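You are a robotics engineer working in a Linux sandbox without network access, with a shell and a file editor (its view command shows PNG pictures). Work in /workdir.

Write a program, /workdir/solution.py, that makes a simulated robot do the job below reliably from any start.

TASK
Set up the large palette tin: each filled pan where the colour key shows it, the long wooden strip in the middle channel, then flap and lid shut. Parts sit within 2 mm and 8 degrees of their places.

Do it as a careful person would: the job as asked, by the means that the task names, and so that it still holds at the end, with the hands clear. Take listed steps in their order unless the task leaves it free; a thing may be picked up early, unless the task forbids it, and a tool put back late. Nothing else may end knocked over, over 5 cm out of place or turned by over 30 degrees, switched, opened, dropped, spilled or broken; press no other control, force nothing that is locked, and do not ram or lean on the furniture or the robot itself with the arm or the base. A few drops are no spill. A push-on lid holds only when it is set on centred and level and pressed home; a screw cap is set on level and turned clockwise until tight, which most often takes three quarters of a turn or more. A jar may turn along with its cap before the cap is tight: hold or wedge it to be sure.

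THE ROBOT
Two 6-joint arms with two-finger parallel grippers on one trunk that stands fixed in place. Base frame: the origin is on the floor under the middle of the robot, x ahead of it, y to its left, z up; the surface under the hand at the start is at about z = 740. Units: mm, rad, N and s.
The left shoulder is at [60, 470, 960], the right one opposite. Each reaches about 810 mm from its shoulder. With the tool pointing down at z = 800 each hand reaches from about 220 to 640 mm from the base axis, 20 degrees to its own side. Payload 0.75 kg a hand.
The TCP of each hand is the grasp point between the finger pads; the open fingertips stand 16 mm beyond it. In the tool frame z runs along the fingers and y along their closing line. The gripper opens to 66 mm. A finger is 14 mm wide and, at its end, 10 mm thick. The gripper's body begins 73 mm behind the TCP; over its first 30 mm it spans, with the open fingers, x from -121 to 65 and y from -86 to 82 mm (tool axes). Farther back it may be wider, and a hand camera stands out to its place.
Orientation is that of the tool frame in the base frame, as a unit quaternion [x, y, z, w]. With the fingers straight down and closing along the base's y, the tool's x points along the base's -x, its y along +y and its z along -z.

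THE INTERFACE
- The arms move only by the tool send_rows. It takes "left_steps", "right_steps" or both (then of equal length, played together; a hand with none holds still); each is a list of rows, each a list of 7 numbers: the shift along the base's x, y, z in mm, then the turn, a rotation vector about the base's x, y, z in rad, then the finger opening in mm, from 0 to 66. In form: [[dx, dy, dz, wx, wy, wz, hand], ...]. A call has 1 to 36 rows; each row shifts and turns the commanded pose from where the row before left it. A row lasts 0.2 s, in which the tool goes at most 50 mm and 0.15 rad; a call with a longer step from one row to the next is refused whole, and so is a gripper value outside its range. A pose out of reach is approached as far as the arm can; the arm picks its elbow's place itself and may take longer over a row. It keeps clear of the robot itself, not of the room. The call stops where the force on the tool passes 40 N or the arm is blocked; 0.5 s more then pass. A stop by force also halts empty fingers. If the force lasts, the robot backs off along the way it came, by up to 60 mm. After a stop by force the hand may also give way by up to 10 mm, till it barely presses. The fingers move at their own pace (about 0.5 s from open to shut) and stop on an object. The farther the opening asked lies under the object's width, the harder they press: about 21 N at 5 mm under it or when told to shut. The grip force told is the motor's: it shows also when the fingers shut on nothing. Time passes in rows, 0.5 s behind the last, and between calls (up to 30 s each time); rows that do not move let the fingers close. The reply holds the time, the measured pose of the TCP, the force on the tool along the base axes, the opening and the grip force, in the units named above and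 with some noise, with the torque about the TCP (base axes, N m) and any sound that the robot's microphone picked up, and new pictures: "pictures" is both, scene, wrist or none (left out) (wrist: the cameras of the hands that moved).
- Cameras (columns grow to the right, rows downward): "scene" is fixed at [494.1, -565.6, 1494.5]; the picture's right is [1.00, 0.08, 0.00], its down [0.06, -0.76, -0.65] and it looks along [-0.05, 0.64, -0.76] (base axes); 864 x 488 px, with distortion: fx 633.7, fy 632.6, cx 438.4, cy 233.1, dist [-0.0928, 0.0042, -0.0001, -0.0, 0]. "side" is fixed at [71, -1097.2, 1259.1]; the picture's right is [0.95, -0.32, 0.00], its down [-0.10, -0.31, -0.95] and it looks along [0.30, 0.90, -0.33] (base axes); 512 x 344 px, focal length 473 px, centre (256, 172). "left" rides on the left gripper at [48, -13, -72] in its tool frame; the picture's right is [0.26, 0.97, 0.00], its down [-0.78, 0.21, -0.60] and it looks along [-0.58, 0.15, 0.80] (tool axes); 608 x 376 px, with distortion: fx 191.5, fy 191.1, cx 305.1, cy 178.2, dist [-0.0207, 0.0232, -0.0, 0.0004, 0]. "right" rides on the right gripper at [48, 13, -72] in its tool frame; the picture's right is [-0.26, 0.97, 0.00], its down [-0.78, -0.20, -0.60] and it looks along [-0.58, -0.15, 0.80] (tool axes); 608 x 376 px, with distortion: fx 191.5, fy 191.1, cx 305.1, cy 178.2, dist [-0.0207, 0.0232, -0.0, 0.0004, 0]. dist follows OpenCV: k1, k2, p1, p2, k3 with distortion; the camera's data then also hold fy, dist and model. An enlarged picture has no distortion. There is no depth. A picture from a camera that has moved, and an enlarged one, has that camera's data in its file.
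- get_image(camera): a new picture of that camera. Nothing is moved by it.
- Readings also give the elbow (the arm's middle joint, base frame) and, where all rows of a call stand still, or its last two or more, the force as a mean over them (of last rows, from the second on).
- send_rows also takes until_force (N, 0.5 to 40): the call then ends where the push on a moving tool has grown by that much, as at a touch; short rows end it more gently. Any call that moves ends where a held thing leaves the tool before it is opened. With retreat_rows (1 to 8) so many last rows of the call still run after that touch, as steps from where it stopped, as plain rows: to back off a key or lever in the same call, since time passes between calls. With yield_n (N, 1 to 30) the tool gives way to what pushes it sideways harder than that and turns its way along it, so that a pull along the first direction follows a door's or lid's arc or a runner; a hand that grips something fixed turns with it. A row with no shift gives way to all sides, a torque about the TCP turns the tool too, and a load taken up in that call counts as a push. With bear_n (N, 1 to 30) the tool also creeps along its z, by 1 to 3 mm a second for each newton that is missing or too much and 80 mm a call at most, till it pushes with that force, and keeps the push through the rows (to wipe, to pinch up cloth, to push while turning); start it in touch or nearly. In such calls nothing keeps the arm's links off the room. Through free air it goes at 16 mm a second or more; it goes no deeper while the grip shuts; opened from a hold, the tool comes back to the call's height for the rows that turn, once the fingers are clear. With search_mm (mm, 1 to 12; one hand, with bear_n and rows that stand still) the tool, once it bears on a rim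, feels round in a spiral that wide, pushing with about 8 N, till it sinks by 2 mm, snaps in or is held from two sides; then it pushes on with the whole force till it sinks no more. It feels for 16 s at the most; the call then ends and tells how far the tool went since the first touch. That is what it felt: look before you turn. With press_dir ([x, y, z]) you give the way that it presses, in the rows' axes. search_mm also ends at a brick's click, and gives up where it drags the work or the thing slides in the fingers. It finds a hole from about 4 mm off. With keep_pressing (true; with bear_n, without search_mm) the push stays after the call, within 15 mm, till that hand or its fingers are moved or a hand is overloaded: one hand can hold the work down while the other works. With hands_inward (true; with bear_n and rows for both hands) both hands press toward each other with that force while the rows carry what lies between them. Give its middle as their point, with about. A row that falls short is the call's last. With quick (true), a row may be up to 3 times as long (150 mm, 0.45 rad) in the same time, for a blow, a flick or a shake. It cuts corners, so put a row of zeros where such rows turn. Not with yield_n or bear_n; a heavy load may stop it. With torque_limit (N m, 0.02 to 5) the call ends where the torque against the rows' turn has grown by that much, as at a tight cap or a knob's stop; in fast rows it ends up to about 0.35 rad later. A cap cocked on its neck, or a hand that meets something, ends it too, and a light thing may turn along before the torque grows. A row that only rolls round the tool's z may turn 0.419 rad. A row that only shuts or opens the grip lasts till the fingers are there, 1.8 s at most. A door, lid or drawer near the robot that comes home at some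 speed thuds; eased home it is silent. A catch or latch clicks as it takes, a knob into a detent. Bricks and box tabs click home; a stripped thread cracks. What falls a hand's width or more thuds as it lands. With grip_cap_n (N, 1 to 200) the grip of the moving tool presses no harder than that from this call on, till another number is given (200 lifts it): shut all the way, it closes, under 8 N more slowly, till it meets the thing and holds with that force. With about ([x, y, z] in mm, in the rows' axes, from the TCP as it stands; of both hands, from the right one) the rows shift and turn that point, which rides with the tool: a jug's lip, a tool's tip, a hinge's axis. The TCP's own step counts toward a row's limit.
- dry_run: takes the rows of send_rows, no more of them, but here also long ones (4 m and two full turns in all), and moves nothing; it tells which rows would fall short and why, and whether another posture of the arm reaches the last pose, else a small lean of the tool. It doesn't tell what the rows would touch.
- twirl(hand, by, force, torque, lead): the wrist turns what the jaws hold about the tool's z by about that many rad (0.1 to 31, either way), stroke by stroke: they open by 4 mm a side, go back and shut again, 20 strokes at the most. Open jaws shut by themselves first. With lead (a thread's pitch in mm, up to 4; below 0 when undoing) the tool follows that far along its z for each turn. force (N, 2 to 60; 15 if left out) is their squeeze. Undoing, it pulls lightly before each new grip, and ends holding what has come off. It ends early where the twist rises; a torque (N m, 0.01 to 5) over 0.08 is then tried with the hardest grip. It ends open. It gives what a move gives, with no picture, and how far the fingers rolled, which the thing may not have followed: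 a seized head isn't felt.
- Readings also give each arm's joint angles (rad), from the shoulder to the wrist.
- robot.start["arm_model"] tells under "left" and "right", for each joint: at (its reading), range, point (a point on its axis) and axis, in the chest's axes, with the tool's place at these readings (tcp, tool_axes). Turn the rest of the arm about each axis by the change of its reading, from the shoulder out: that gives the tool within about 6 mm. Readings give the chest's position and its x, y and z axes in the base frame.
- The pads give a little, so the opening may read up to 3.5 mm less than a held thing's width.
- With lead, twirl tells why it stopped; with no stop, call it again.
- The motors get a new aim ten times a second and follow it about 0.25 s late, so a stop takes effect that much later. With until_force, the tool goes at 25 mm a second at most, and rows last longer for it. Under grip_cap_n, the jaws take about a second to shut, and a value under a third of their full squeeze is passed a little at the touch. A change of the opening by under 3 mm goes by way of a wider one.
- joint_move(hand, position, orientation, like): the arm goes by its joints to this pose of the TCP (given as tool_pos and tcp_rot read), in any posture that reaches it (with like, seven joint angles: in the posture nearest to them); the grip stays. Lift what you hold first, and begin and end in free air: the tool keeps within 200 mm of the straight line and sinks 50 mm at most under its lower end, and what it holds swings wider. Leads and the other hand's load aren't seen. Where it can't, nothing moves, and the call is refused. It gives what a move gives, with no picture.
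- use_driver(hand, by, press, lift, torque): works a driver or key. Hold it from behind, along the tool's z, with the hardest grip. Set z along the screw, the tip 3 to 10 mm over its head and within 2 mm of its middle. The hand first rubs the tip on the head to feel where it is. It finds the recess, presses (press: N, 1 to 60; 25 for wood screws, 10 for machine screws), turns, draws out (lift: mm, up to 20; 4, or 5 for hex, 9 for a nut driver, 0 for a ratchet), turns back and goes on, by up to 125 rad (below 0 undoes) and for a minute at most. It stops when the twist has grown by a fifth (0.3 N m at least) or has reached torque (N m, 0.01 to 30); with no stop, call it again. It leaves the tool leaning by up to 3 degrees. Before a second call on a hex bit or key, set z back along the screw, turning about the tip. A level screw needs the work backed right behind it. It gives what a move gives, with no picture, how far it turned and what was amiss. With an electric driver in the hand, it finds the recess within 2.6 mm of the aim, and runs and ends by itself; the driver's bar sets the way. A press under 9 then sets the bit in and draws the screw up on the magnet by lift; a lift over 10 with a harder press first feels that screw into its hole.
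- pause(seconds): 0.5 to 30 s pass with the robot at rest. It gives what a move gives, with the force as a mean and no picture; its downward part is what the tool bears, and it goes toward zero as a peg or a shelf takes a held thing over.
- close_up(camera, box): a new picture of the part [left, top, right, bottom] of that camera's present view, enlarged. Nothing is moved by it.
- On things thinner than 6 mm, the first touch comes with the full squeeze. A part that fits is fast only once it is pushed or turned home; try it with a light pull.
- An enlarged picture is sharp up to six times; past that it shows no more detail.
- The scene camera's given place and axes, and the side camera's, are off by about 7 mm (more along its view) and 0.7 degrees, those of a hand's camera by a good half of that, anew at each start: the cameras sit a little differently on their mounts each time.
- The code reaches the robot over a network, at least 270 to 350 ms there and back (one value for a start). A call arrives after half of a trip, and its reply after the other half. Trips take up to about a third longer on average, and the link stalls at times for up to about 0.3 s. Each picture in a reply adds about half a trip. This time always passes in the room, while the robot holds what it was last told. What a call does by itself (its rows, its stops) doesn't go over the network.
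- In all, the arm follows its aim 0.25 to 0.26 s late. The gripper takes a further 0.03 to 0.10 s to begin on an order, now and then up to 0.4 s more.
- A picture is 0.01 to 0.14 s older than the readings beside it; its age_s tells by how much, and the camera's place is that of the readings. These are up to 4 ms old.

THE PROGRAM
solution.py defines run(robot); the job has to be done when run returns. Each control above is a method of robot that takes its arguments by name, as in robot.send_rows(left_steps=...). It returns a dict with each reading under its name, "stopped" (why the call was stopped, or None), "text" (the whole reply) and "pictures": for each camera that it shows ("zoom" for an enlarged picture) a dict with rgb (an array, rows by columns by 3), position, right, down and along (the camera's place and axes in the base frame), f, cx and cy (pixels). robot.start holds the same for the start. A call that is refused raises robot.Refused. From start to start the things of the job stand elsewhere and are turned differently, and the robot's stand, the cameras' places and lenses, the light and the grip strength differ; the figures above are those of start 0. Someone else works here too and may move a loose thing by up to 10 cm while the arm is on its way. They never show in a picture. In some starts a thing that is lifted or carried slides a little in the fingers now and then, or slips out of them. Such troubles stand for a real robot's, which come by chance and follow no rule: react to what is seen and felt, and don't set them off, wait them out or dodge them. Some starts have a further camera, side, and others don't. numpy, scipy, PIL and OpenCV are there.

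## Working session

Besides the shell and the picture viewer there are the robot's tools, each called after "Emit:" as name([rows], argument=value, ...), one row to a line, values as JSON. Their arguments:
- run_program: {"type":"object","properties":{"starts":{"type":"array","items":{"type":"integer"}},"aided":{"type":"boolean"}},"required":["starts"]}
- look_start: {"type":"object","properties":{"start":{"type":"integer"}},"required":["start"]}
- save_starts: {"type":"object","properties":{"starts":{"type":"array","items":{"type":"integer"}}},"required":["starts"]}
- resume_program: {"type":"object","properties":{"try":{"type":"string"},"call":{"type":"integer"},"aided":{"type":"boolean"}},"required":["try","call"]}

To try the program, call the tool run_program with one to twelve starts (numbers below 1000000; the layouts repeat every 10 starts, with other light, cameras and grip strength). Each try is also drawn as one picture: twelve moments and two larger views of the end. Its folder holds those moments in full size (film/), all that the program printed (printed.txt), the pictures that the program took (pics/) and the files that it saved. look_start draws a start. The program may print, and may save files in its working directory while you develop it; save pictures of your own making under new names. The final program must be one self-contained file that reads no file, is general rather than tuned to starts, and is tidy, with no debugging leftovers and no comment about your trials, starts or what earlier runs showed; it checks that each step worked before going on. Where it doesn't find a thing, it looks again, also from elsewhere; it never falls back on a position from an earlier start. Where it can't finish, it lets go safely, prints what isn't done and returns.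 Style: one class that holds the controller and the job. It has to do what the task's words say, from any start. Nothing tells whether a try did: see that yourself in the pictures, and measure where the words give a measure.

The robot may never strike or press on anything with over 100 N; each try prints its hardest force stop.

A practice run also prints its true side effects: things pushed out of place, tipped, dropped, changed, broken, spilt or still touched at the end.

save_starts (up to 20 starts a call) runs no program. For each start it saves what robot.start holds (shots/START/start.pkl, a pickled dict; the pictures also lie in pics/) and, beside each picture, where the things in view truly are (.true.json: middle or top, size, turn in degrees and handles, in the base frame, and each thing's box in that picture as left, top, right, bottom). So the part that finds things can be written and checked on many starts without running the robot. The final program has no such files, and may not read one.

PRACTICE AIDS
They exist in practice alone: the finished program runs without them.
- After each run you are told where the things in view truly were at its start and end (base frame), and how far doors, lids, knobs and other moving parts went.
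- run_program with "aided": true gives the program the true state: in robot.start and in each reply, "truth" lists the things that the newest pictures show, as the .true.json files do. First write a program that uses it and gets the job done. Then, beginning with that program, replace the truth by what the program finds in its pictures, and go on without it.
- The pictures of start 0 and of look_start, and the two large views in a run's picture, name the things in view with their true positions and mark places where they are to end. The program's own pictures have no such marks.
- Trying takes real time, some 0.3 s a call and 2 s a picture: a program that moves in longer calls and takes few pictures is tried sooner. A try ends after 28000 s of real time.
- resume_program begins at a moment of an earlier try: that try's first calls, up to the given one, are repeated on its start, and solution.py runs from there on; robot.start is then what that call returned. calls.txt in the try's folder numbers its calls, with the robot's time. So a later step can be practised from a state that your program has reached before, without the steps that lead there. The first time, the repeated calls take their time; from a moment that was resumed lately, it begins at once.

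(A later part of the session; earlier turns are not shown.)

```bash
cd /workdir && cat src/p3_models.py
```

```text
# The tin's frame: origin on the table under its middle, x toward the open lid, z up (mm).
FLOOR, RIM, PITCH, ROW = 2.3, 16.0, 21.53, 25.0
SLOTS = [flat_pose(x, k * PITCH, FLOOR, 0) for x in (-ROW, ROW) for k in range(3, -4, -1)]
SEATS = {**dict(enumerate(SLOTS)), "strip": flat_pose(0, 0, FLOOR, 0)}
SWATCHES = np.array([(x, k * 19.88, 8.2) for x in (89.25, 131.4) for k in range(3, -4, -1)])
# Half sizes of the loose parts. Their frames lie in the middle of their undersides, x across the tin.
PAN, STRIP, PART_HEIGHT = (15.0, 9.5), (7.5, 74.0), 10.0
# Hinged leaves as they lie open: hinge (x, z), the side they lie on, and the corners of their boxes.
LEAVES = {
    "flap": SimpleNamespace(hinge=(-49.0, 17.0), side=-1, low=(-145, -78.6, 16.2), high=(-49, 78.6, 17.3)),
    "lid": SimpleNamespace(hinge=(52.4, 16.0), side=1, low=(52.7, -83, 7.3), high=(157.6, 83, 16)),
}
# A leaf's angle is zero as it lies open; these are its angles standing by itself and lying shut.
UPRIGHT, SHUT = np.radians(96), np.pi
# The middle between the fingers' ends, in the tool frame: of the pads, which touch, and of the tips, which show.
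FINGERTIP, FINGER_POINT = np.array([0.3, 0.0, 15.4]), np.array([2.7, 0.0, 17.5])
PAD_HALF_WIDTH, PAD_THICKNESS = 7.0, 10.3
# A finger's sections: from and to how far behind its end, half its width and its thickness there.
FINGER_SECTIONS = ((0, 18, PAD_HALF_WIDTH, PAD_THICKNESS), (18, 36, 14, 16), (36, 60, 22, 26))


def swing(name, angle):
    """The motion, in the tin's frame, of a leaf that is raised by an angle from lying open."""
    leaf = LEAVES[name]
    hinge = pose(position=(leaf.hinge[0], 0, leaf.hinge[1]))
    return hinge @ pose(ry(-leaf.side * angle)) @ inverse(hinge)


def part_box(t, half):
    return t, np.array([-half[0], -half[1], 0]), np.array([*half, PART_HEIGHT])


def moved(t, boxes):
    return [(t @ box, low, high) for box, low, high in boxes]


def corners(box):
    t, low, high = box
    return apply(t, list(product(*zip(low, high))))


def distance_to(box, points):
    """How near the nearest of these points is to a box, along the box's axes."""
    t, low, high = box
    local = (points - t[:3, 3]) @ t[:3, :3]
    return np.maximum(low - local, local - high).max(axis=1).min(initial=np.inf)


def separation(these, those):
    """How far the nearest of these boxes is from those, along the best parting axis; below zero they overlap."""
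    def stacked(boxes):
        t, low, high = (np.array(column, float) for column in zip(*boxes))
        axes = t[:, :3, :3].transpose(0, 2, 1)
        return t[:, :3, 3] + np.einsum("ni,nij->nj", (low + high) / 2, axes), axes, (high - low) / 2

    (a, a_axes, a_half), (b, b_axes, b_half) = stacked(these), stacked(those)
    rough = (np.abs(a[:, None] - b) - np.einsum("ni,nij->nj", a_half, np.abs(a_axes))[:, None]
             - np.einsum("ni,nij->nj", b_half, np.abs(b_axes))).max(axis=2)
    i, j = np.nonzero(rough <= max(rough.min(), 12))
    crossed = np.cross(a_axes[i, :, None], b_axes[j, None]).reshape(-1, 9, 3)
    sizes = np.linalg.norm(crossed, axis=2, keepdims=True)
    ways = np.concatenate([a_axes[i], b_axes[j], np.where(sizes > 1e-6, crossed / (sizes + 1e-12), UP)], axis=1)
    spans = np.concatenate([a_axes[i] * a_half[i, :, None], b_axes[j] * b_half[j, :, None]], axis=1)
    gaps = np.abs(np.einsum("nki,ni->nk", ways, a[i] - b[j])) - np.abs(ways @ spans.transpose(0, 2, 1)).sum(axis=2)
    return gaps.max(axis=1).min()


def body_model(step=3.0):
    """The edges of the tin's two ends, outside."""
    edges = np.concatenate([faced(outline(51.85, 83, 8, 16, step), 1), faced(outline(51.95, 83.1, 8, 15.75, step), -1)])
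    return edges[np.abs(edges[:, 2, 1]) > 0.6]


def tray_model(step=3.0):
    """The edges inside the tin: its walls, the lid's hinge, and the feet of the ribs round the places."""
    walls = np.concatenate([faced(flipped(outline(50.3, 81.4, 6.1, 14.85, step)), -1),
                            faced(flipped(outline(49.9, 81.05, 6.1, 15.05, step)), 1)])
    rows = [walls[walls[:, 2, 0] > -0.6]]
    for s in (-1, 1):
        for y in (np.arange(6) - 2.5) * 23.88:
            rows.append(segment((52.33 + s * 1.12, y - 4, 16.1), (52.33 + s * 1.12, y + 4, 16.1), (s, 0, 0), step))
            rows.append(segment((52, y + s * 6.18, 16.1), (52.6, y + s * 6.18, 16.1), (0, s, 0), step))
        for x, y, _ in (slot[:3, 3] for slot in SLOTS):
            rib, rail, channel = y + s * 9.61, x + s * 15.07, np.sign(x) * 7.6
            rows.append(segment((x - 13, rib, 2.45), (x + 13, rib, 2.45), (0, -s, 0), step, (0, -s, 0)))
            rows.append(segment((rail, y - 8, 2.45), (rail, y + 8, 2.45), (-s, 0, 0), step, (-s, 0, 0)))
            if s * x > 0:
                rows.append(segment((channel, y - 8, 2.45), (channel, y + 8, 2.45), (-s, 0, 0), step, (-s, 0, 0)))
    return np.concatenate(rows)


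def leaf_models(step=3.0):
    """The edges of the leaves that can be told as they lie flat, by name and angle."""
    flap, shut = outline(48, 78.6, 8.8, 17.1, step, -97), outline(48, 78.6, 8.8, 17.9, step, -1)
    flap = [flap[flap[:, 0, 0] < -58]]
    for start, end in ((-69, -60), (-30, 30), (60, 69)):
        flap.append(segment((-48.9, start, 17.1), (-48.9, end, 17.1), (-1, 0, 0), step))
    lid = np.concatenate([faced(outline(52.5, 83.1, 8.4, 15.9, step, 105.15), 1),
                          faced(outline(52.65, 83.3, 8.4, 15, step, 105.15), -1)])
    lid = [lid[lid[:, 0, 0] > 55]]
    for s, (x, y, z) in product((-1, 1), SWATCHES):
        lid.append(segment((x + s * 12.5, y - 7, z), (x + s * 12.5, y + 7, z), (s, 0, 0), 2 * step))
        lid.append(segment((x - 10, y + s * 8.76, z), (x + 10, y + s * 8.76, z), (0, s, 0), 2 * step))
    shut = [shut[shut[:, 0, 0] > 42], faced(shut[np.abs(shut[:, 0, 0]) < 40], -1),
            segment((-51.9, -72, 16), (-51.9, 72, 16), (1, 0, 0), step)]
    return {("flap", 0.0): np.concatenate(flap), ("flap", SHUT): np.concatenate(shut), ("lid", 0.0): np.concatenate(lid)}


def straight(edges):
    return edges[np.abs(edges[:, 2]).max(axis=1) > 0.99]


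def pan_model(shaded=False, step=1.0):
    """A pan's edges: the outside of its white rim, and the inside against the paint.

    In the shade of the hand, its rim is darker than the side that shows.
    """
    near = faced(outline(15, 9.5, 1.5, 9.8, step), -1)
    return straight(np.concatenate([
        faced(outline(14.9, 9.4, 1.5, 10, step), 1), flipped(near) if shaded else near,
        faced(flipped(outline(13.75, 8.25, 1.2, 9.6, step)), -1),
        faced(flipped(outline(13.85, 8.35, 1.2, 10, step)), 1)]))


def strip_model():
    """The outline of the strip's top and the foot of the sides that show, more closely set along its ends."""
    sides, ends = (np.concatenate([outline(*STRIP, 0.8, 9.9, step), faced(outline(*STRIP, 0.8, 0.1, step), -1)])
                   for step in (2.0, 0.7))
    return np.concatenate([sides[np.abs(sides[:, 2, 0]) > 0.99], ends[np.abs(ends[:, 2, 1]) > 0.99]])


def finger_model(gap):
    """The open fingers' silhouettes as the hand's own camera sees them, in the tool frame."""
    rows = []
    for s in (-1, 1):
        def at(x, y, back):
            return FINGER_POINT + (x, s * (gap / 2 + 0.25 + y), -back)
        rows += [segment(at(5.37, 1.71, 1), at(9.74, 10.63, 22), (0, s, 0), 1.0),
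                 segment(at(4.2, 0, 0), at(-4.2, 0, 0), (0, -s, 0), 0.8),
                 segment(at(-5.37, 0.04, 1), at(-9.74, 0.88, 22), (0, -s, 0), 1.0)]
    return np.concatenate(rows)


def finger_points(gap, backs):
    """Corners of each finger's cross-sections at these distances from its end, in the tool frame."""
    return np.array([[FINGER_POINT + (x * min(5.2 + 0.3 * back, 22), s * (gap / 2 + y * (1.5 + 0.43 * back)), -back)
                      for back in backs for x in (-1, 1) for y in (0, 1)] for s in (-1, 1)])


def finger_boxes(t, gap):
    """The room that the fingers take up, with the tool at this pose."""
    return [(t, FINGERTIP + (-wide, gap / 2 if s > 0 else -gap / 2 - thick, -back),
             FINGERTIP + (wide, gap / 2 + thick if s > 0 else -gap / 2, -front))
            for front, back, wide, thick in FINGER_SECTIONS for s in (-1, 1)]


def tray(low, high, wall, floor):
    """The boxes of a tray's four walls and its floor."""
    (x, y, z), (u, v, w) = low, high
    return [(np.eye(4), np.array(a), np.array(b)) for a, b in (
        (low, (x + wall, v, w)), (low, (u, y + wall, w)), ((u - wall, y, z), high), ((x, v - wall, z), high),
        (low, (u, v, floor)))]


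BODY_EDGES, TRAY_EDGES, LEAF_EDGES = body_model(), tray_model(), leaf_models()
PART_EDGES, SHADED_PAN = {PAN: pan_model(), STRIP: strip_model()}, pan_model(shaded=True)
RIMS = {half: np.concatenate([outline(*half, 0.5, z, 6)[:, 0] for z in (0, PART_HEIGHT)]) for half in (PAN, STRIP)}
TIN_BODY = (np.eye(4), np.array([-52, -83, 0]), np.array([52, 83, RIM]))
*TIN_WALLS, TIN_RIBS = tray(*TIN_BODY[1:], 2, 6.5)
LID_TRAY = tray(LEAVES["lid"].low, LEAVES["lid"].high, 1.5, 8.0)
# Points on the gripper's body: the finger rail, its housing, the camera, the box opposite to it, the wrist.
BODY = np.concatenate([segment((x, y * s, z), (u, v * s, w), UP, 11)[:, 0]
                       for s in (-1, 1) for (x, y, z), (u, v, w) in (
    ((24, 0, -73), (24, 90, -73)), ((-24, 0, -73), (-24, 90, -73)), ((-29, 85, -73), (29, 85, -73)),
    ((24, 85, -70), (24, 85, -105)), ((-24, 85, -70), (-24, 85, -105)), ((30, 55, -73), (37, 15, -73)),
    ((-30, 55, -73), (-37, 15, -73)), ((46, 24, -60), (68, 24, -77)), ((50, 0, -63), (50, 24, -63)),
    ((64, 0, -74), (64, 24, -74)), ((64, 24, -74), (45, 45, -215)), ((-111, 24, -74), (-50, 20, -108)),
    ((-106, 0, -77), (-106, 24, -77)), ((-106, 24, -77), (-127, 24, -123)), ((-125, 24, -118), (-45, 45, -215)))])


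def body_clear(t, boxes, margin=0):
    """Whether the gripper's body, with the tool at this pose, keeps off those of the boxes that stand up."""
    body = apply(t, BODY)
    return all(distance_to(box, body) > max(7, margin) for box in boxes if abs(box[0][2, 2]) < 0.95)


def cover(view, points, margin):
    """Mark the outline of these points as not to be measured."""
    p = in_camera(view, points)
    pixels = view.f * p[:, :2] / np.maximum(p[:, 2:], 1) + view.centre
    hull = cv2.convexHull(np.clip(pixels, -5000, 5000).round().astype(np.int32))
    cv2.fillConvexPoly(view.free, hull, 0)
    cv2.polylines(view.free, [hull], True, 0, max(1, round(2 * margin * view.f / 100)))


def top_view(view, z, centre, half, scale):
    """The picture laid out on a level plane (scale mm a pixel; x along columns, y along rows), and its mask."""
    steps = np.arange(-half, half + scale / 2, scale)
    x, y = np.meshgrid(centre[0] + steps, centre[1] + steps)
    points = np.dstack([x, y, np.full_like(x, z)])
    shrink = scale * view.f / np.linalg.norm(view.camera[:3, 3] - (*centre[:2], z))
    image = cv2.GaussianBlur(view.rgb, (0, 0), 0.4 * shrink) if shrink > 1.5 else view.rgb
    return SimpleNamespace(rgb=sample(image, project(view, points)), valid=in_sight(view, points), x=x, y=y, z=z,
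                           scale=scale)


def peaks(rating, count):
    """The rows and columns of the highest peaks above zero."""
    cells = np.argwhere((rating > 0) & (rating >= cv2.dilate(rating, np.ones((9, 9)))))
    return cells[np.argsort(-rating[tuple(cells.T)])[:count]]


def best_places(top, layers, score, angles, count, apart):
    """The best (score, level pose) of a pattern in a top view.

    score(band) rates every place, where band(layer, x, y, half_x, half_y) is the mean of a layer over a
    rectangle in the pattern's own frame.
    """
    size = top.x.shape[0]
    middle, found = (size - 1) / 2, []
    for angle in angles:
        warp = cv2.getRotationMatrix2D((middle, middle), np.degrees(angle), 1)
        turned = [cv2.warpAffine(layer.astype(np.float32), warp, (size, size)) for layer in layers]
        means = {}

        def band(layer, x, y, half_x, half_y):
            key = (layer, 2 * round(half_x / top.scale) + 1, 2 * round(half_y / top.scale) + 1)
            if key not in means:
                means[key] = cv2.blur(turned[layer], key[1:], borderType=cv2.BORDER_CONSTANT)
            shift = np.float32([[1, 0, -x / top.scale], [0, 1, -y / top.scale]])
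            return cv2.warpAffine(means[key], shift, (size, size))

        rating = score(band)
        for row, column in peaks(rating, count):
            offset = rz(angle) @ (column - middle, row - middle, 0) * top.scale
            found.append((rating[row, column], top.x.mean() + offset[0], top.y.mean() + offset[1], angle))
    kept = []
    for rating, x, y, angle in sorted(found, reverse=True):
        if len(kept) < count and all(np.hypot(x - t[0, 3], y - t[1, 3]) > apart for _, t in kept):
            kept.append((rating, flat_pose(x, y, top.z, angle)))
    return kept


def tin_places(top):
    """Likely places of the open tin: white flap, grey tray and the lid's two bands of colours."""
    pale = np.log(top.rgb.min(axis=2) + 20)
    colour = (top.rgb.max(axis=2) - top.rgb.min(axis=2)) / (top.rgb.max(axis=2) + 20)

    def score(band):
        def mean(layer, *rectangle):
            return band(layer, *rectangle) / np.maximum(band(2, *rectangle), 0.05)
        flap, tray = (-97, 0, 42, 72), (0, 0, 46, 76)
        beside = [(-97, 90, 42, 6), (-97, -90, 42, 6), (-156, 0, 6, 72), (0, 94, 46, 6), (0, -94, 46, 6)]
        paint = mean(1, 89, 0, 9, 60) + mean(1, 131, 0, 9, 60) - 2 * mean(1, 110, 0, 4, 60)
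        contrast = sum(band(2, *b) * (mean(0, *flap) - mean(0, *b) + mean(1, *b)) for b in beside) / 5
        seen = np.minimum(band(2, *flap), band(2, *tray)) > 0.3
        return seen * (contrast + band(2, 110, 0, 30, 60) * paint - 3 * mean(1, *flap) - mean(1, *tray)
                       + np.minimum(mean(0, *flap) - mean(0, *tray), 0.15))

    layers = [pale * top.valid, colour * top.valid, top.valid]
    return best_places(top, layers, score, np.radians(np.arange(0, 360, 6)), 5, 10)


def edge_places(view, t, edges, reach, turn):
    """The level poses, within a reach and a turn of the tin's pose t, at which its edges meet the most in a view."""
    eye, scale = view.camera[:3, 3], 1.2 + reach / 130
    top, span = top_view(view, t[2, 3] + RIM, t[:3, 3], 200 + reach, scale), round(reach / scale)
    pale, valid = np.log(top.rgb.min(axis=2) + 20), cv2.erode(top.valid.astype(np.uint8), np.ones((3, 3)))
    slope_y, slope_x = np.gradient(cv2.GaussianBlur(pale, (0, 0), 0.6)) * valid
    turned = [t @ flat_pose(0, 0, 0, yaw) for yaw in np.arange(-turn, turn + 0.01, 0.022)]
    ratings = np.zeros((len(turned), 2 * span + 1, 2 * span + 1))
    for t, rating in zip(turned, ratings):
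        points, _, bright, _ = placed(t, edges).transpose(1, 0, 2)
        points = eye + (points - eye) * (top.z - eye[2]) / (points[:, 2:] - eye[2])
        cells = np.round((points[:, :2] - (top.x[0, 0], top.y[0, 0])) / scale).astype(int)
        for (column, row), (u, v, _) in zip(cells, bright):
            window = np.s_[row - span:row + span + 1, column - span:column + span + 1]
            rating += np.clip(u * slope_x[window] + v * slope_y[window], -0.04, 0.1)
    return [shifted(turned[ratings[:, row, column].argmax()], scale * np.array([column - span, row - span, 0]))
            for row, column in peaks(ratings.max(axis=0), 3)]


def pan_places(top):
    """Likely places of pans: a white rim that stands out on all four sides."""
    pale = np.log(top.rgb.min(axis=2) + 20)

    def score(band):
        weakest, outward = np.inf, 0
        for x, y, half_x, half_y in ((1, 0, 0, 6), (-1, 0, 0, 6), (0, 1, 10, 0), (0, -1, 10, 0)):
            inner, rim, outer = (band(0, x * (14.4 + d), y * (8.9 + d), half_x, half_y) for d in (-2.5, 0, 2.5))
            weakest = np.minimum(weakest, rim - np.minimum(inner, outer))
            outward = outward + (rim - outer) / 4
        return (band(1, 0, 0, 15, 10) > 0.97) * (np.minimum(weakest, outward) - 0.06)

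    return best_places(top, [pale, top.valid], score, np.radians(np.arange(0, 180, 7.5)), 30, 12)


def wooden(rgb):
    red, green, blue = np.moveaxis(rgb + 10, -1, 0)
    return (red > 1.3 * blue) & (green > 0.6 * red) & (green < 0.92 * red)


def strip_places(top):
    """Likely places of the strip: a bar of wood's colour with none round it, partly out of sight if need be."""
    wood = wooden(top.rgb) & top.valid

    def score(band):
        inside = np.minimum.reduce([band(1, 0, y, 5, 11) for y in (-60, -30, 0, 30, 60)])
        beside = band(0, 20, 0, 2, 70) + band(0, -20, 0, 2, 70) + band(0, 0, 87, 5, 3) + band(0, 0, -87, 5, 3)
        return inside - 2 * beside + 0.6 * band(0, 0, 0, 9, 78) - 0.8

    return best_places(top, [wood, wood | ~top.valid], score, np.radians(np.arange(0, 180, 3)), 3, 20)


def paint_places(top, wanted):
    """Likely places of a pan with paint of this tint, whatever it lies on."""
    pale = top.rgb.min(axis=2)
    white = top.rgb[pale >= np.percentile(pale, 97)].mean(axis=0) + 1
    likeness = np.exp(-np.linalg.norm(tint(top.rgb, white) - wanted, axis=2) / 25) * top.valid

    def score(band):
        around = [band(0, *side) for side in ((17, 0, 1, 7), (-17, 0, 1, 7), (0, 11.5, 12, 1), (0, -11.5, 12, 1))]
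        return np.minimum(band(0, 6, 0, 6, 6), band(0, -6, 0, 6, 6)) - sum(around) / 4

    return best_places(top, [likeness], score, np.radians(np.arange(0, 180, 10)), 4, 8)


def colour_at(view, t, half_x, half_y):
    """Median colour of a flat patch round a pose, or None if it is out of sight."""
    x, y = np.meshgrid(np.linspace(-half_x, half_x, 15), np.linspace(-half_y, half_y, 15))
    points = apply(t, np.dstack([x, y, 0 * x]))
    free = in_sight(view, points)
    return np.median(sample(view.rgb, project(view, points))[free], axis=0) if free.mean() > 0.5 else None


def tint(colour, white):
    """A paint's colour against a white beside it, in CIE Lab with lightness weighted down."""
    share = np.clip(0.9 * colour / white, 0, 1).astype(np.float32)
    return cv2.cvtColor(share.reshape(1, -1, 3), cv2.COLOR_RGB2Lab).reshape(share.shape) * (0.7, 1, 1)


def pan_tint(view, t):
    """The tint of the paint in a pan at this pose, or None if it is out of sight."""
    paint = colour_at(view, t @ pose(position=(0, 0, 9.4)), 10.5, 5.5)
    rim = apply(t, outline(14.4, 8.9, 1.2, PART_HEIGHT, 1.0)[None, :, 0])
    whites = sample(view.rgb, project(view, rim))[in_sight(view, rim)]
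    if paint is None or len(whites) < 20:
        return None
    return tint(paint, whites[np.argsort(whites.min(axis=1))[len(whites) * 2 // 3:]].mean(axis=0))


def whitish(thing):
    """Whether a part is a pan whose paint hardly differs from its rim."""
    return thing.half == PAN and thing.tint[0] - np.hypot(*thing.tint[1:]) > 46


def resembles(view, fit, thing):
    """Whether a fit is clear enough to be this part, and of its colour as far as that shows."""
    if thing.half == STRIP:
        colour = colour_at(view, fit.pose @ pose(position=(0, 0, PART_HEIGHT)), 4, 60)
        return fit.share > 0.6 and (colour is None or wooden(colour))
    colour = pan_tint(view, fit.pose)
    return (fit.share > (0.45 if whitish(thing) else 0.62)
            and (colour is None or np.linalg.norm(colour - thing.tint) < SAME_TINT))


def fit_part(views, half, guess, spread, reaches, boxes=(), shaded=False):
    """Fit a pan or the strip, which these boxes may partly hide."""
    near = [box for box in moved(inverse(guess), boxes) if distance_to(box, RIMS[half]) < 25]
    edges = SHADED_PAN if shaded else PART_EDGES[half]
    return fit_pose(views, lambda eye: showing(edges, eye, near), guess, spread, reaches,
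                    "pale" if half == PAN else "warm")


def share_met(view, t, edges):
    """The share of these edges that a view shows, with their object at a pose."""
    return fit_pose([view], lambda eye: showing(edges, eye), t, (0.5, 0.5, 0.5, 0.002, 0.002, 0.002), (1, 0.6)).share


def standing_angle(view, tin, name):
    """The angle at which the outline of a standing leaf meets the most edges in a view."""
    leaf = LEAVES[name]
    (near, _, _), (far, side, _) = leaf.low, leaf.high
    rim = np.concatenate([outline((far - near) / 2, side, 8.5, z, 4, (near + far) / 2)
                          for z in (leaf.low[2], leaf.high[2])])
    rim = rim[np.abs(rim[:, 0, 0] - leaf.hinge[0]) > 15]

    def score(angle):
        usable, _, _, slopes = edge_slopes(view, placed(tin @ swing(name, angle), rim), 2, "pale")
        met = np.minimum(np.abs(slopes).max(axis=1) / 0.06, 1)[usable].sum() / max(usable.sum(), 30)
        return met - 0.5 * (angle - np.pi / 2) ** 2

    return max(np.radians(np.arange(55, 126, 1.5)), key=score)


def square(t, half_x, half_y):
    """The corners of a rectangle round a pose."""
    return apply(t, [(x, y, 0) for x in (-half_x, half_x) for y in (-half_y, half_y)])


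# The cells of the map of the table.
GROUND_CELL = 4.0
GROUND = np.dstack(np.broadcast_arrays(*np.meshgrid(np.arange(150, 800, GROUND_CELL),
                                                    np.arange(-600, 600, GROUND_CELL)), TABLE))
# The middle of the part of a hand's picture that the fingers leave free.
SIGHT = unit((0, -0.55, 1))
# How far apart two measurements of one paint's tint may lie.
SAME_TINT = 30.0
# What the calibrated arm's model still misses in the camera's place (mm) and turn (rad).
WOBBLE = np.array([0.35, 0.35, 0.35, 0.002, 0.002, 0.002])


def grip(turn, lean, depth, along=0.0):
    """A part's pose in the tool frame, for a tool of this heading and lean whose pads reach so deep down it."""
    axes = tool_axes(turn, lean)
    middle = rz(turn) @ (along + 4 * np.sin(lean), 0, PART_HEIGHT - depth + PAD_HALF_WIDTH * abs(np.sin(lean)))
    return inverse(pose(axes, middle - axes @ FINGERTIP))


def both_ways(t):
    return t, t @ flat_pose(0, 0, 0, np.pi)


def straddle(name, way, angle, depth, least_gap, resting):
    """The tool's pose in the tin's frame, and its gap, with a leaf's side edge between the open fingers.

    As resting goes from 0 to 1, the edge goes from midway between them to lying on the lower one.
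    """
    leaf, turned = LEAVES[name], swing(name, angle)
    outward = leaf.side * swing(name, np.pi / 2 + way.roll * (angle - np.pi / 2))[:3, 0]
    along = way.flip * unit(outward - way.axis * (outward @ way.axis))
    axes = np.c_[along, np.cross(way.axis, along), way.axis]
    under, upper = (leaf.low[2], leaf.high[2])[::1 if angle < np.pi / 2 else -1]
    edge = apply(turned, (leaf.hinge[0] + leaf.side * way.radius, way.side * leaf.high[1], under))
    slab = np.stack(np.meshgrid(np.arange(-30, 31, 2), -way.side * np.arange(40), (0, upper - under)), axis=-1)
    x, y, z = (slab.reshape(-1, 3) @ turned[:3, :3].T @ axes).T
    upward = np.sign(axes[2, 1]) or 1
    between = upward * y[(z < depth) & (np.abs(x) < PAD_HALF_WIDTH + 0.3 * np.maximum(depth - z - 6, 0))]
    gap = max(least_gap, 4 * np.ceil((np.ptp(between) + 12 + 22 * max(0, abs(angle - np.pi / 2) - 0.4)) / 4))
    middle = between.min() + (resting * gap + (1 - resting) * np.ptp(between)) / 2
    return pose(axes, edge + axes @ ((0, upward * middle, depth) - FINGERTIP)), gap


def pinch(way, angle, tilt):
    """The tool's pose in the tin's frame with the lid's side wall between the pads, tilted about the hinge."""
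    leaf = LEAVES["lid"]
    axes = rot((-way.side * way.lean, 0, 0)) @ ry(angle - tilt) @ tool_axes(way.heading, 0)
    lowest = SWATCHES[0, 2] + 1.5 + PAD_HALF_WIDTH * abs(axes[2, 0])
    tip = (leaf.hinge[0] + way.radius, way.side * (leaf.high[1] - 0.7), lowest)
    return swing("lid", angle) @ pose(axes, tip - axes @ FINGERTIP)


@cache
@cache
def grips(half, final):
    """Ways to hold a part, the plainest first: to seat it in the tin, or else just to move it.

    The strip is held so far forward that the hand's camera sees its end.
    """
    leans = (0, -7, 7, -14, 14, -20, 20, 26) + (() if final else (32, 38, 43))
    shares, best = (0, 0.25, -0.25, 0.5, -0.5), 0.0
    if half == STRIP:
        shares, best = (0.4, 0.55, 0.7) + (() if final else (0.2, 0, -0.3)), 0.4
    ways = [SimpleNamespace(hold=grip(turn, np.radians(lean), SHALLOW if final else DEEP, share * length), half=half,
                            width=2 * width, lean=lean, cost=(lean / 25) ** 2 + 6 * (share - best) ** 2)
            for turn, length, width in ((0, *half), (np.pi / 2, *half[::-1])) if 2 * width < OPEN
            for lean in leans for share in shares]
    return sorted(ways, key=lambda way: way.cost)


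def over(t):
    """The pose above this one at which the tool hovers."""
    return shifted(t, (0, 0, max(HOVER - t[2, 3], 20)))


def on_table(t):
    """Whether a part at this pose lies flat on the table."""
    return t[2, 3] < TABLE + 2 and t[2, 2] > 0.995
```

```bash
cd /workdir && cat src/p4_motion.py
```

```text
def camera_pose(picture):
    """The camera's pose as the readings give it."""
    u, _, v = np.linalg.svd(np.array([picture["right"], picture["down"], picture["along"]], float).T)
    return pose(u @ v, picture["position"])


class PaletteJob:
    """Fills the palette tin and shuts it. Poses are true ones: readings corrected by the calibration."""

    def __init__(self, robot):
        self.robot = robot
        self.reading = robot.start
        chest = np.array(robot.start["chest position"], float)
        self.shoulder = {hand: chest + robot.start["arm_model"][hand]["point"][1] for hand in HANDS}
        self.aim = {hand: self.read_pose(hand) for hand in HANDS}
        self.gap = {hand: OPEN for hand in HANDS}
        # How far each joint's command leads it while it moves backward and forward.
        self.lag = {hand: np.array([JOINT_SAG - JOINT_BAND, JOINT_SAG + JOINT_BAND]) for hand in HANDS}
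        self.lens = {hand: robot.start["pictures"][hand] for hand in HANDS}
        self.nominal_mount = {hand: inverse(self.aim[hand]) @ camera_pose(self.lens[hand]) for hand in HANDS}
        # Calibration: joint offsets and camera mount of each arm, then x, y and yaw of each stand of the tin.
        self.state = np.zeros(24)
        self.doubt = np.diag(np.r_[ARM_DOUBT, ARM_DOUBT] ** 2)
        self.sightings = []
        self.card_foot = NEAREST_CARD
        self.angle = {name: 0.0 for name in LEAVES}
        self.key = {}
        self.ground = np.full(GROUND.shape, np.nan)
        self.bare = np.zeros(GROUND.shape[:2], bool)
        self.loose = []
        self.seated = {}
        self.held = {hand: None for hand in HANDS}
        self.attempts = Counter()
        self.clicked = False

    # ---- Where things are -------------------------------------------------------------------------

    def read_pose(self, hand):
        return pose(Rotation.from_quat(self.reading[hand + "_tcp_rot"]).as_matrix(), self.reading[hand + "_tool_pos"])

    def motors(self, hand):
        return joints_for(self.shoulder[hand], self.read_pose(hand))

    @staticmethod
    def part(hand):
        """Where an arm's numbers lie in the calibration."""
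        return np.arange(12) + 12 * HANDS.index(hand)

    def tool(self, hand, motors=None, state=None):
        state = self.state if state is None else state
        motors = self.motors(hand) if motors is None else motors
        return forward(self.shoulder[hand], motors + state[self.part(hand)[:6]])

    def motors_for(self, hand, t):
        return joints_for(self.shoulder[hand], t) - self.state[self.part(hand)[:6]]

    def mount(self, hand, state=None):
        numbers = (self.state if state is None else state)[self.part(hand)[6:]]
        return self.nominal_mount[hand] @ pose(rot(numbers[3:]), numbers[:3])

    def camera(self, hand, motors=None, state=None):
        return self.tool(hand, motors, state) @ self.mount(hand, state)

    @property
    def stands(self):
        """In how many places the tin has been seen to stand."""
        return (len(self.state) - 24) // 3

    def tin(self, state=None, stand=-1):
        x, y, yaw = (self.state if state is None else state)[24:].reshape(-1, 3)[stand]
        return flat_pose(x, y, TABLE, yaw)

    def leaf_box(self, name, angle=None):
        """A leaf's box in the tin's frame."""
        leaf = LEAVES[name]
        return swing(name, self.angle[name] if angle is None else angle), np.array(leaf.low), np.array(leaf.high)

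    def tin_boxes(self):
        """The tin's walls, its leaves and the parts seated in it, in its frame."""
        lid = [(swing("lid", self.angle["lid"]), low, high) for _, low, high in LID_TRAY]
        seated = [part_box(SEATS[place], thing.half) for place, thing in self.seated.items()]
        return TIN_WALLS + [self.leaf_box("flap")] + lid + seated

    def obstacles(self, without=None):
        boxes = moved(self.tin(), self.tin_boxes() + [TIN_RIBS]) if self.stands else []
        return boxes + [part_box(thing.pose, thing.half) for thing in self.loose if thing is not without]

    def in_tin(self, t, margin=0):
        """Whether a pose lies over the tin's tray or its open lid."""
        x, y, _ = apply(inverse(self.tin()), t[:3, 3])
        return abs(y) < 83 + margin and -52 - margin < x < 158 + margin

    def nearest(self, point):
        """The hand that is best placed to reach a point."""
        return min(HANDS, key=lambda hand: np.linalg.norm(point - self.shoulder[hand]) + 40 * self.parked(hand))

    def parked(self, hand):
        return np.linalg.norm(self.tool(hand)[:3, 3] - PARKED[hand][:3, 3]) < 40

    def bearing(self, hand, point):
        """The heading from a hand's shoulder to a point."""
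        return np.arctan2(*(point - self.shoulder[hand])[1::-1])

    # ---- What the arms can do ---------------------------------------------------------------------

    def reachable(self, hand, t):
        return in_range(self.motors_for(hand, t))

    def room_clear(self, t, gap, lowest=BODY_HEIGHT):
        """Whether a hand at this pose keeps off the table, the robot's deck and the standing colour key."""
        body = apply(t, BODY)
        x, _, z = np.vstack([body, apply(t, finger_points(gap, (0, 60)).reshape(-1, 3))]).T
        return (body[:, 2].min() > TABLE + lowest
                and not np.any((x < DECK[0]) & (z < DECK[1]))
                and np.all(x < self.card_foot + CARD_LEAN * (z - TABLE) - 8))

    @staticmethod
    def things_clear(t, gap, boxes, margin, load=None):
        """Whether the hand, and the part that it holds, keep a margin from these boxes."""
        moving = finger_boxes(t, gap) + ([part_box(t @ load.hold, load.half)] if load else [])
        return not boxes or (separation(moving, boxes) >= margin and body_clear(t, boxes, margin))

    def line(self, hand, start, end, step=28.0):
        """Poses from start to end: the wrist goes straight, and the TCP's height changes evenly."""
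        shoulder = self.shoulder[hand]
        a, b = joints_for(shoulder, start), joints_for(shoulder, end)
        wrists = [t[:3, 3] - HAND * t[:3, 2] for t in (start, end)]

        def at(u):
            t = forward(shoulder, a + u * (b - a))
            t[:3, 3] = (1 - u) * wrists[0] + u * wrists[1] + HAND * t[:3, 2]
            t[2, 3] = (1 - u) * start[2, 3] + u * end[2, 3]
            return t

        probes = [at(u) for u in np.linspace(0, 1, 7)]
        steps = np.array([difference(q, p) for p, q in zip(probes, probes[1:])])
        count = 6 * max(np.linalg.norm(steps[:, :3], axis=1).max() / step,
                        np.linalg.norm(steps[:, 3:], axis=1).max() / 0.135)
        count = max(1, int(np.ceil(count)))
        return [at(u) for u in np.arange(1, count + 1) / count]

    def route(self, hand, end):
        """Poses that take the hand up, across and down to a pose; None if no way is found."""
        start, load, boxes = self.tool(hand), self.held[hand], self.obstacles()
        gap = max(self.gap[hand], self.reading[hand + "_finger_gap"])
        if np.abs(difference(end, start) * (1, 1, 0, 80, 80, 80)).max() < 8:
            return self.line(hand, start, end, 12) if self.reachable(hand, end) else None

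        def raised(t, z):
            return shifted(t, (0, 0, max(0.0, z - t[2, 3])))

        def drawn_in(t, amount):
            toward = unit((np.array([330.0, self.shoulder[hand][1] * 0.4, t[2, 3]]) - t[:3, 3]) + 1e-6)
            return shifted(t, amount * toward)

        for height, inward in ((0, 0), (12, 0), (6, 40), (12, 90), (45, 0), (45, 90), (90, 0), (90, 90), (140, 150)):
            a, b = raised(start, CROSSING + height), raised(end, CROSSING + height)
            stops = [a, drawn_in(a, inward), drawn_in(b, inward), b] if inward else [a, b]
            across = [t for p, q in zip(stops, stops[1:]) for t in self.line(hand, p, q, 20)]
            if all(self.reachable(hand, t) for t in across + [end]) and all(
                    self.room_clear(t, gap) and self.things_clear(t, gap, boxes, 18, load) for t in across[:-1]):
                stops = [start] + stops + [end]
                return [t for p, q in zip(stops, stops[1:]) if np.abs(difference(q, p)).max() > 1e-3
                        for t in self.line(hand, p, q, 28 if np.hypot(*(q - p)[:2, 3]) > 1 else 14)]
        return None

    # ---- Moving -----------------------------------------------------------------------------------

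    def anchor(self, hand, t):
        """Set the commanded pose outright, so that later rows start from a known pose."""
        self.reading = self.robot.joint_move(hand=hand, position=t[:3, 3].tolist(),
                                             orientation=Rotation.from_matrix(t[:3, :3]).as_quat().tolist())
        self.aim[hand] = t

    def command(self, hand, aims, gaps=(), **options):
        """Play these commanded joint angles (and gaps), a row each. Returns whether the call ran to its end."""
        rows = []
        for index, aim in enumerate(aims):
            self.gap[hand] = gaps[index] if index < len(gaps) else self.gap[hand]
            t = forward(self.shoulder[hand], aim)
            step = difference(t, self.aim[hand])
            count = int(max(np.linalg.norm(step[:3]) / 49, np.linalg.norm(step[3:]) / 0.148)) + 1
            rows += [[*(step / count), float(self.gap[hand])]] * count
            self.aim[hand] = t
        for first in range(0, len(rows), 36):
            self.reading = self.robot.send_rows(**{hand + "_steps": rows[first:first + 36]}, **options)
            self.clicked = self.clicked or "click" in self.reading["text"]
            if self.reading["stopped"] or "out of reach" in self.reading["text"]:
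                self.aim[hand] = self.read_pose(hand)
                self.reading = self.robot.send_rows(**{hand + "_steps": [[0, 0, 12, 0, 0, 0, self.gap[hand]]] * 3})
                self.anchor(hand, self.read_pose(hand))
                return False
        return True

    def commanded(self, hand):
        return joints_for(self.shoulder[hand], self.aim[hand])

    def follow(self, hand, path, rest=1, gaps=()):
        """Take the joints along a path, each commanded ahead by its friction and sag."""
        previous = self.motors(hand)
        lead = self.commanded(hand) - previous
        backward, ahead = self.lag[hand]
        aims, way = [], np.zeros(6)
        for q in path:
            moving = np.abs(q - previous) > 5e-4
            way = np.where(moving, q - previous, way)
            wanted = np.where(moving, np.where(q > previous, ahead, backward), lead)
            if not aims and np.abs(wanted - lead).max() > 0.012:
                aims.append(previous + lead + 0.75 * (wanted - lead))
            lead, previous = wanted, q
            aims.append(q + lead)
        done = self.command(hand, aims + aims[-1:] * rest, [self.gap[hand]] * (len(aims) - len(path)) + list(gaps))
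        if done and len(path) > 2:
            lead, last = self.commanded(hand) - self.motors(hand), path[-1] - path[-3]
            for side, sign in enumerate((-1, 1)):
                clear = (sign * last > 0.008) & (np.abs(lead - self.lag[hand][side]) < 0.02)
                self.lag[hand][side] += 0.2 * clear * (lead - self.lag[hand][side])
        return done

    def go(self, hand, end, step=28.0, rest=1):
        """Move straight to a pose."""
        return self.follow(hand, [self.motors_for(hand, t) for t in self.line(hand, self.tool(hand), end, step)], rest)

    def travel(self, hand, end):
        """Move to a pose round what is in the way."""
        other = HANDS[1 - HANDS.index(hand)]
        if not self.parked(other):
            self.park(other)
        path = self.route(hand, end)
        return path is not None and self.follow(hand, [self.motors_for(hand, t) for t in path], rest=2)

    def park(self, hand):
        path = self.route(hand, PARKED[hand])
        if path is None or not self.follow(hand, [self.motors_for(hand, t) for t in path]):
            raise RuntimeError(f"the {hand} hand found no clear way back")

    def set_gap(self, hand, gap, **options):
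        self.gap[hand] = gap
        self.command(hand, [self.commanded(hand)] * 2, **options)
        return self.reading[hand + "_finger_gap"]

    def settle(self, hand, target, points, tolerance, tries=14):
        """Bring points of the tool to where the target pose has them, within (level, height) tolerances.

        The joints stick and slip, so the same short approach from above is repeated until one ends well.
        """
        goal = self.motors_for(hand, target)
        downward = goal - self.motors_for(hand, shifted(target, (0, 0, 5)))
        run = RUN_UP * np.r_[1, 1, 1, np.where(downward[3:] < 0, -1, 1)]
        backward, ahead = self.lag[hand]
        coming, going = np.where(run > 0, ahead, backward), np.where(run > 0, backward, ahead)
        for attempt in range(tries):
            start = goal - run + going
            if not self.command(hand, [start, start] + [goal - u * run + coming for u in (0.7, 0.42, 0.18, 0, 0, 0)]):
                return False
            miss = np.atleast_2d(apply(self.tool(hand), points) - apply(target, points))
            ease = 1 + max(0, attempt - 5) / 6
            if np.all(np.c_[np.hypot(*miss.T[:2]), np.abs(miss[:, 2])] < ease * np.array(tolerance)):
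                return True
            coming = coming + (goal - self.motors(hand)) / (attempt + 1.6)
        return False

    def sink(self, hand, point, depth):
        """After settle, lower a point of the tool a short way, moving as few joints as can be."""
        t, origins, axes = arm_frames(self.shoulder[hand], self.motors(hand) + self.state[self.part(hand)[:6]])
        used = [1, 3, 4, 5]
        jacobian = np.c_[np.cross(axes, apply(t, point) - origins), 25 * axes][used].T
        change = np.zeros(6)
        change[used] = np.linalg.lstsq(jacobian, (0, 0, -depth, 0, 0, 0), rcond=None)[0]
        start, count = self.commanded(hand), max(2, round(depth / 2.5))
        return self.command(hand, [start + change * min(1, k / count) for k in range(1, count + 3)])
```

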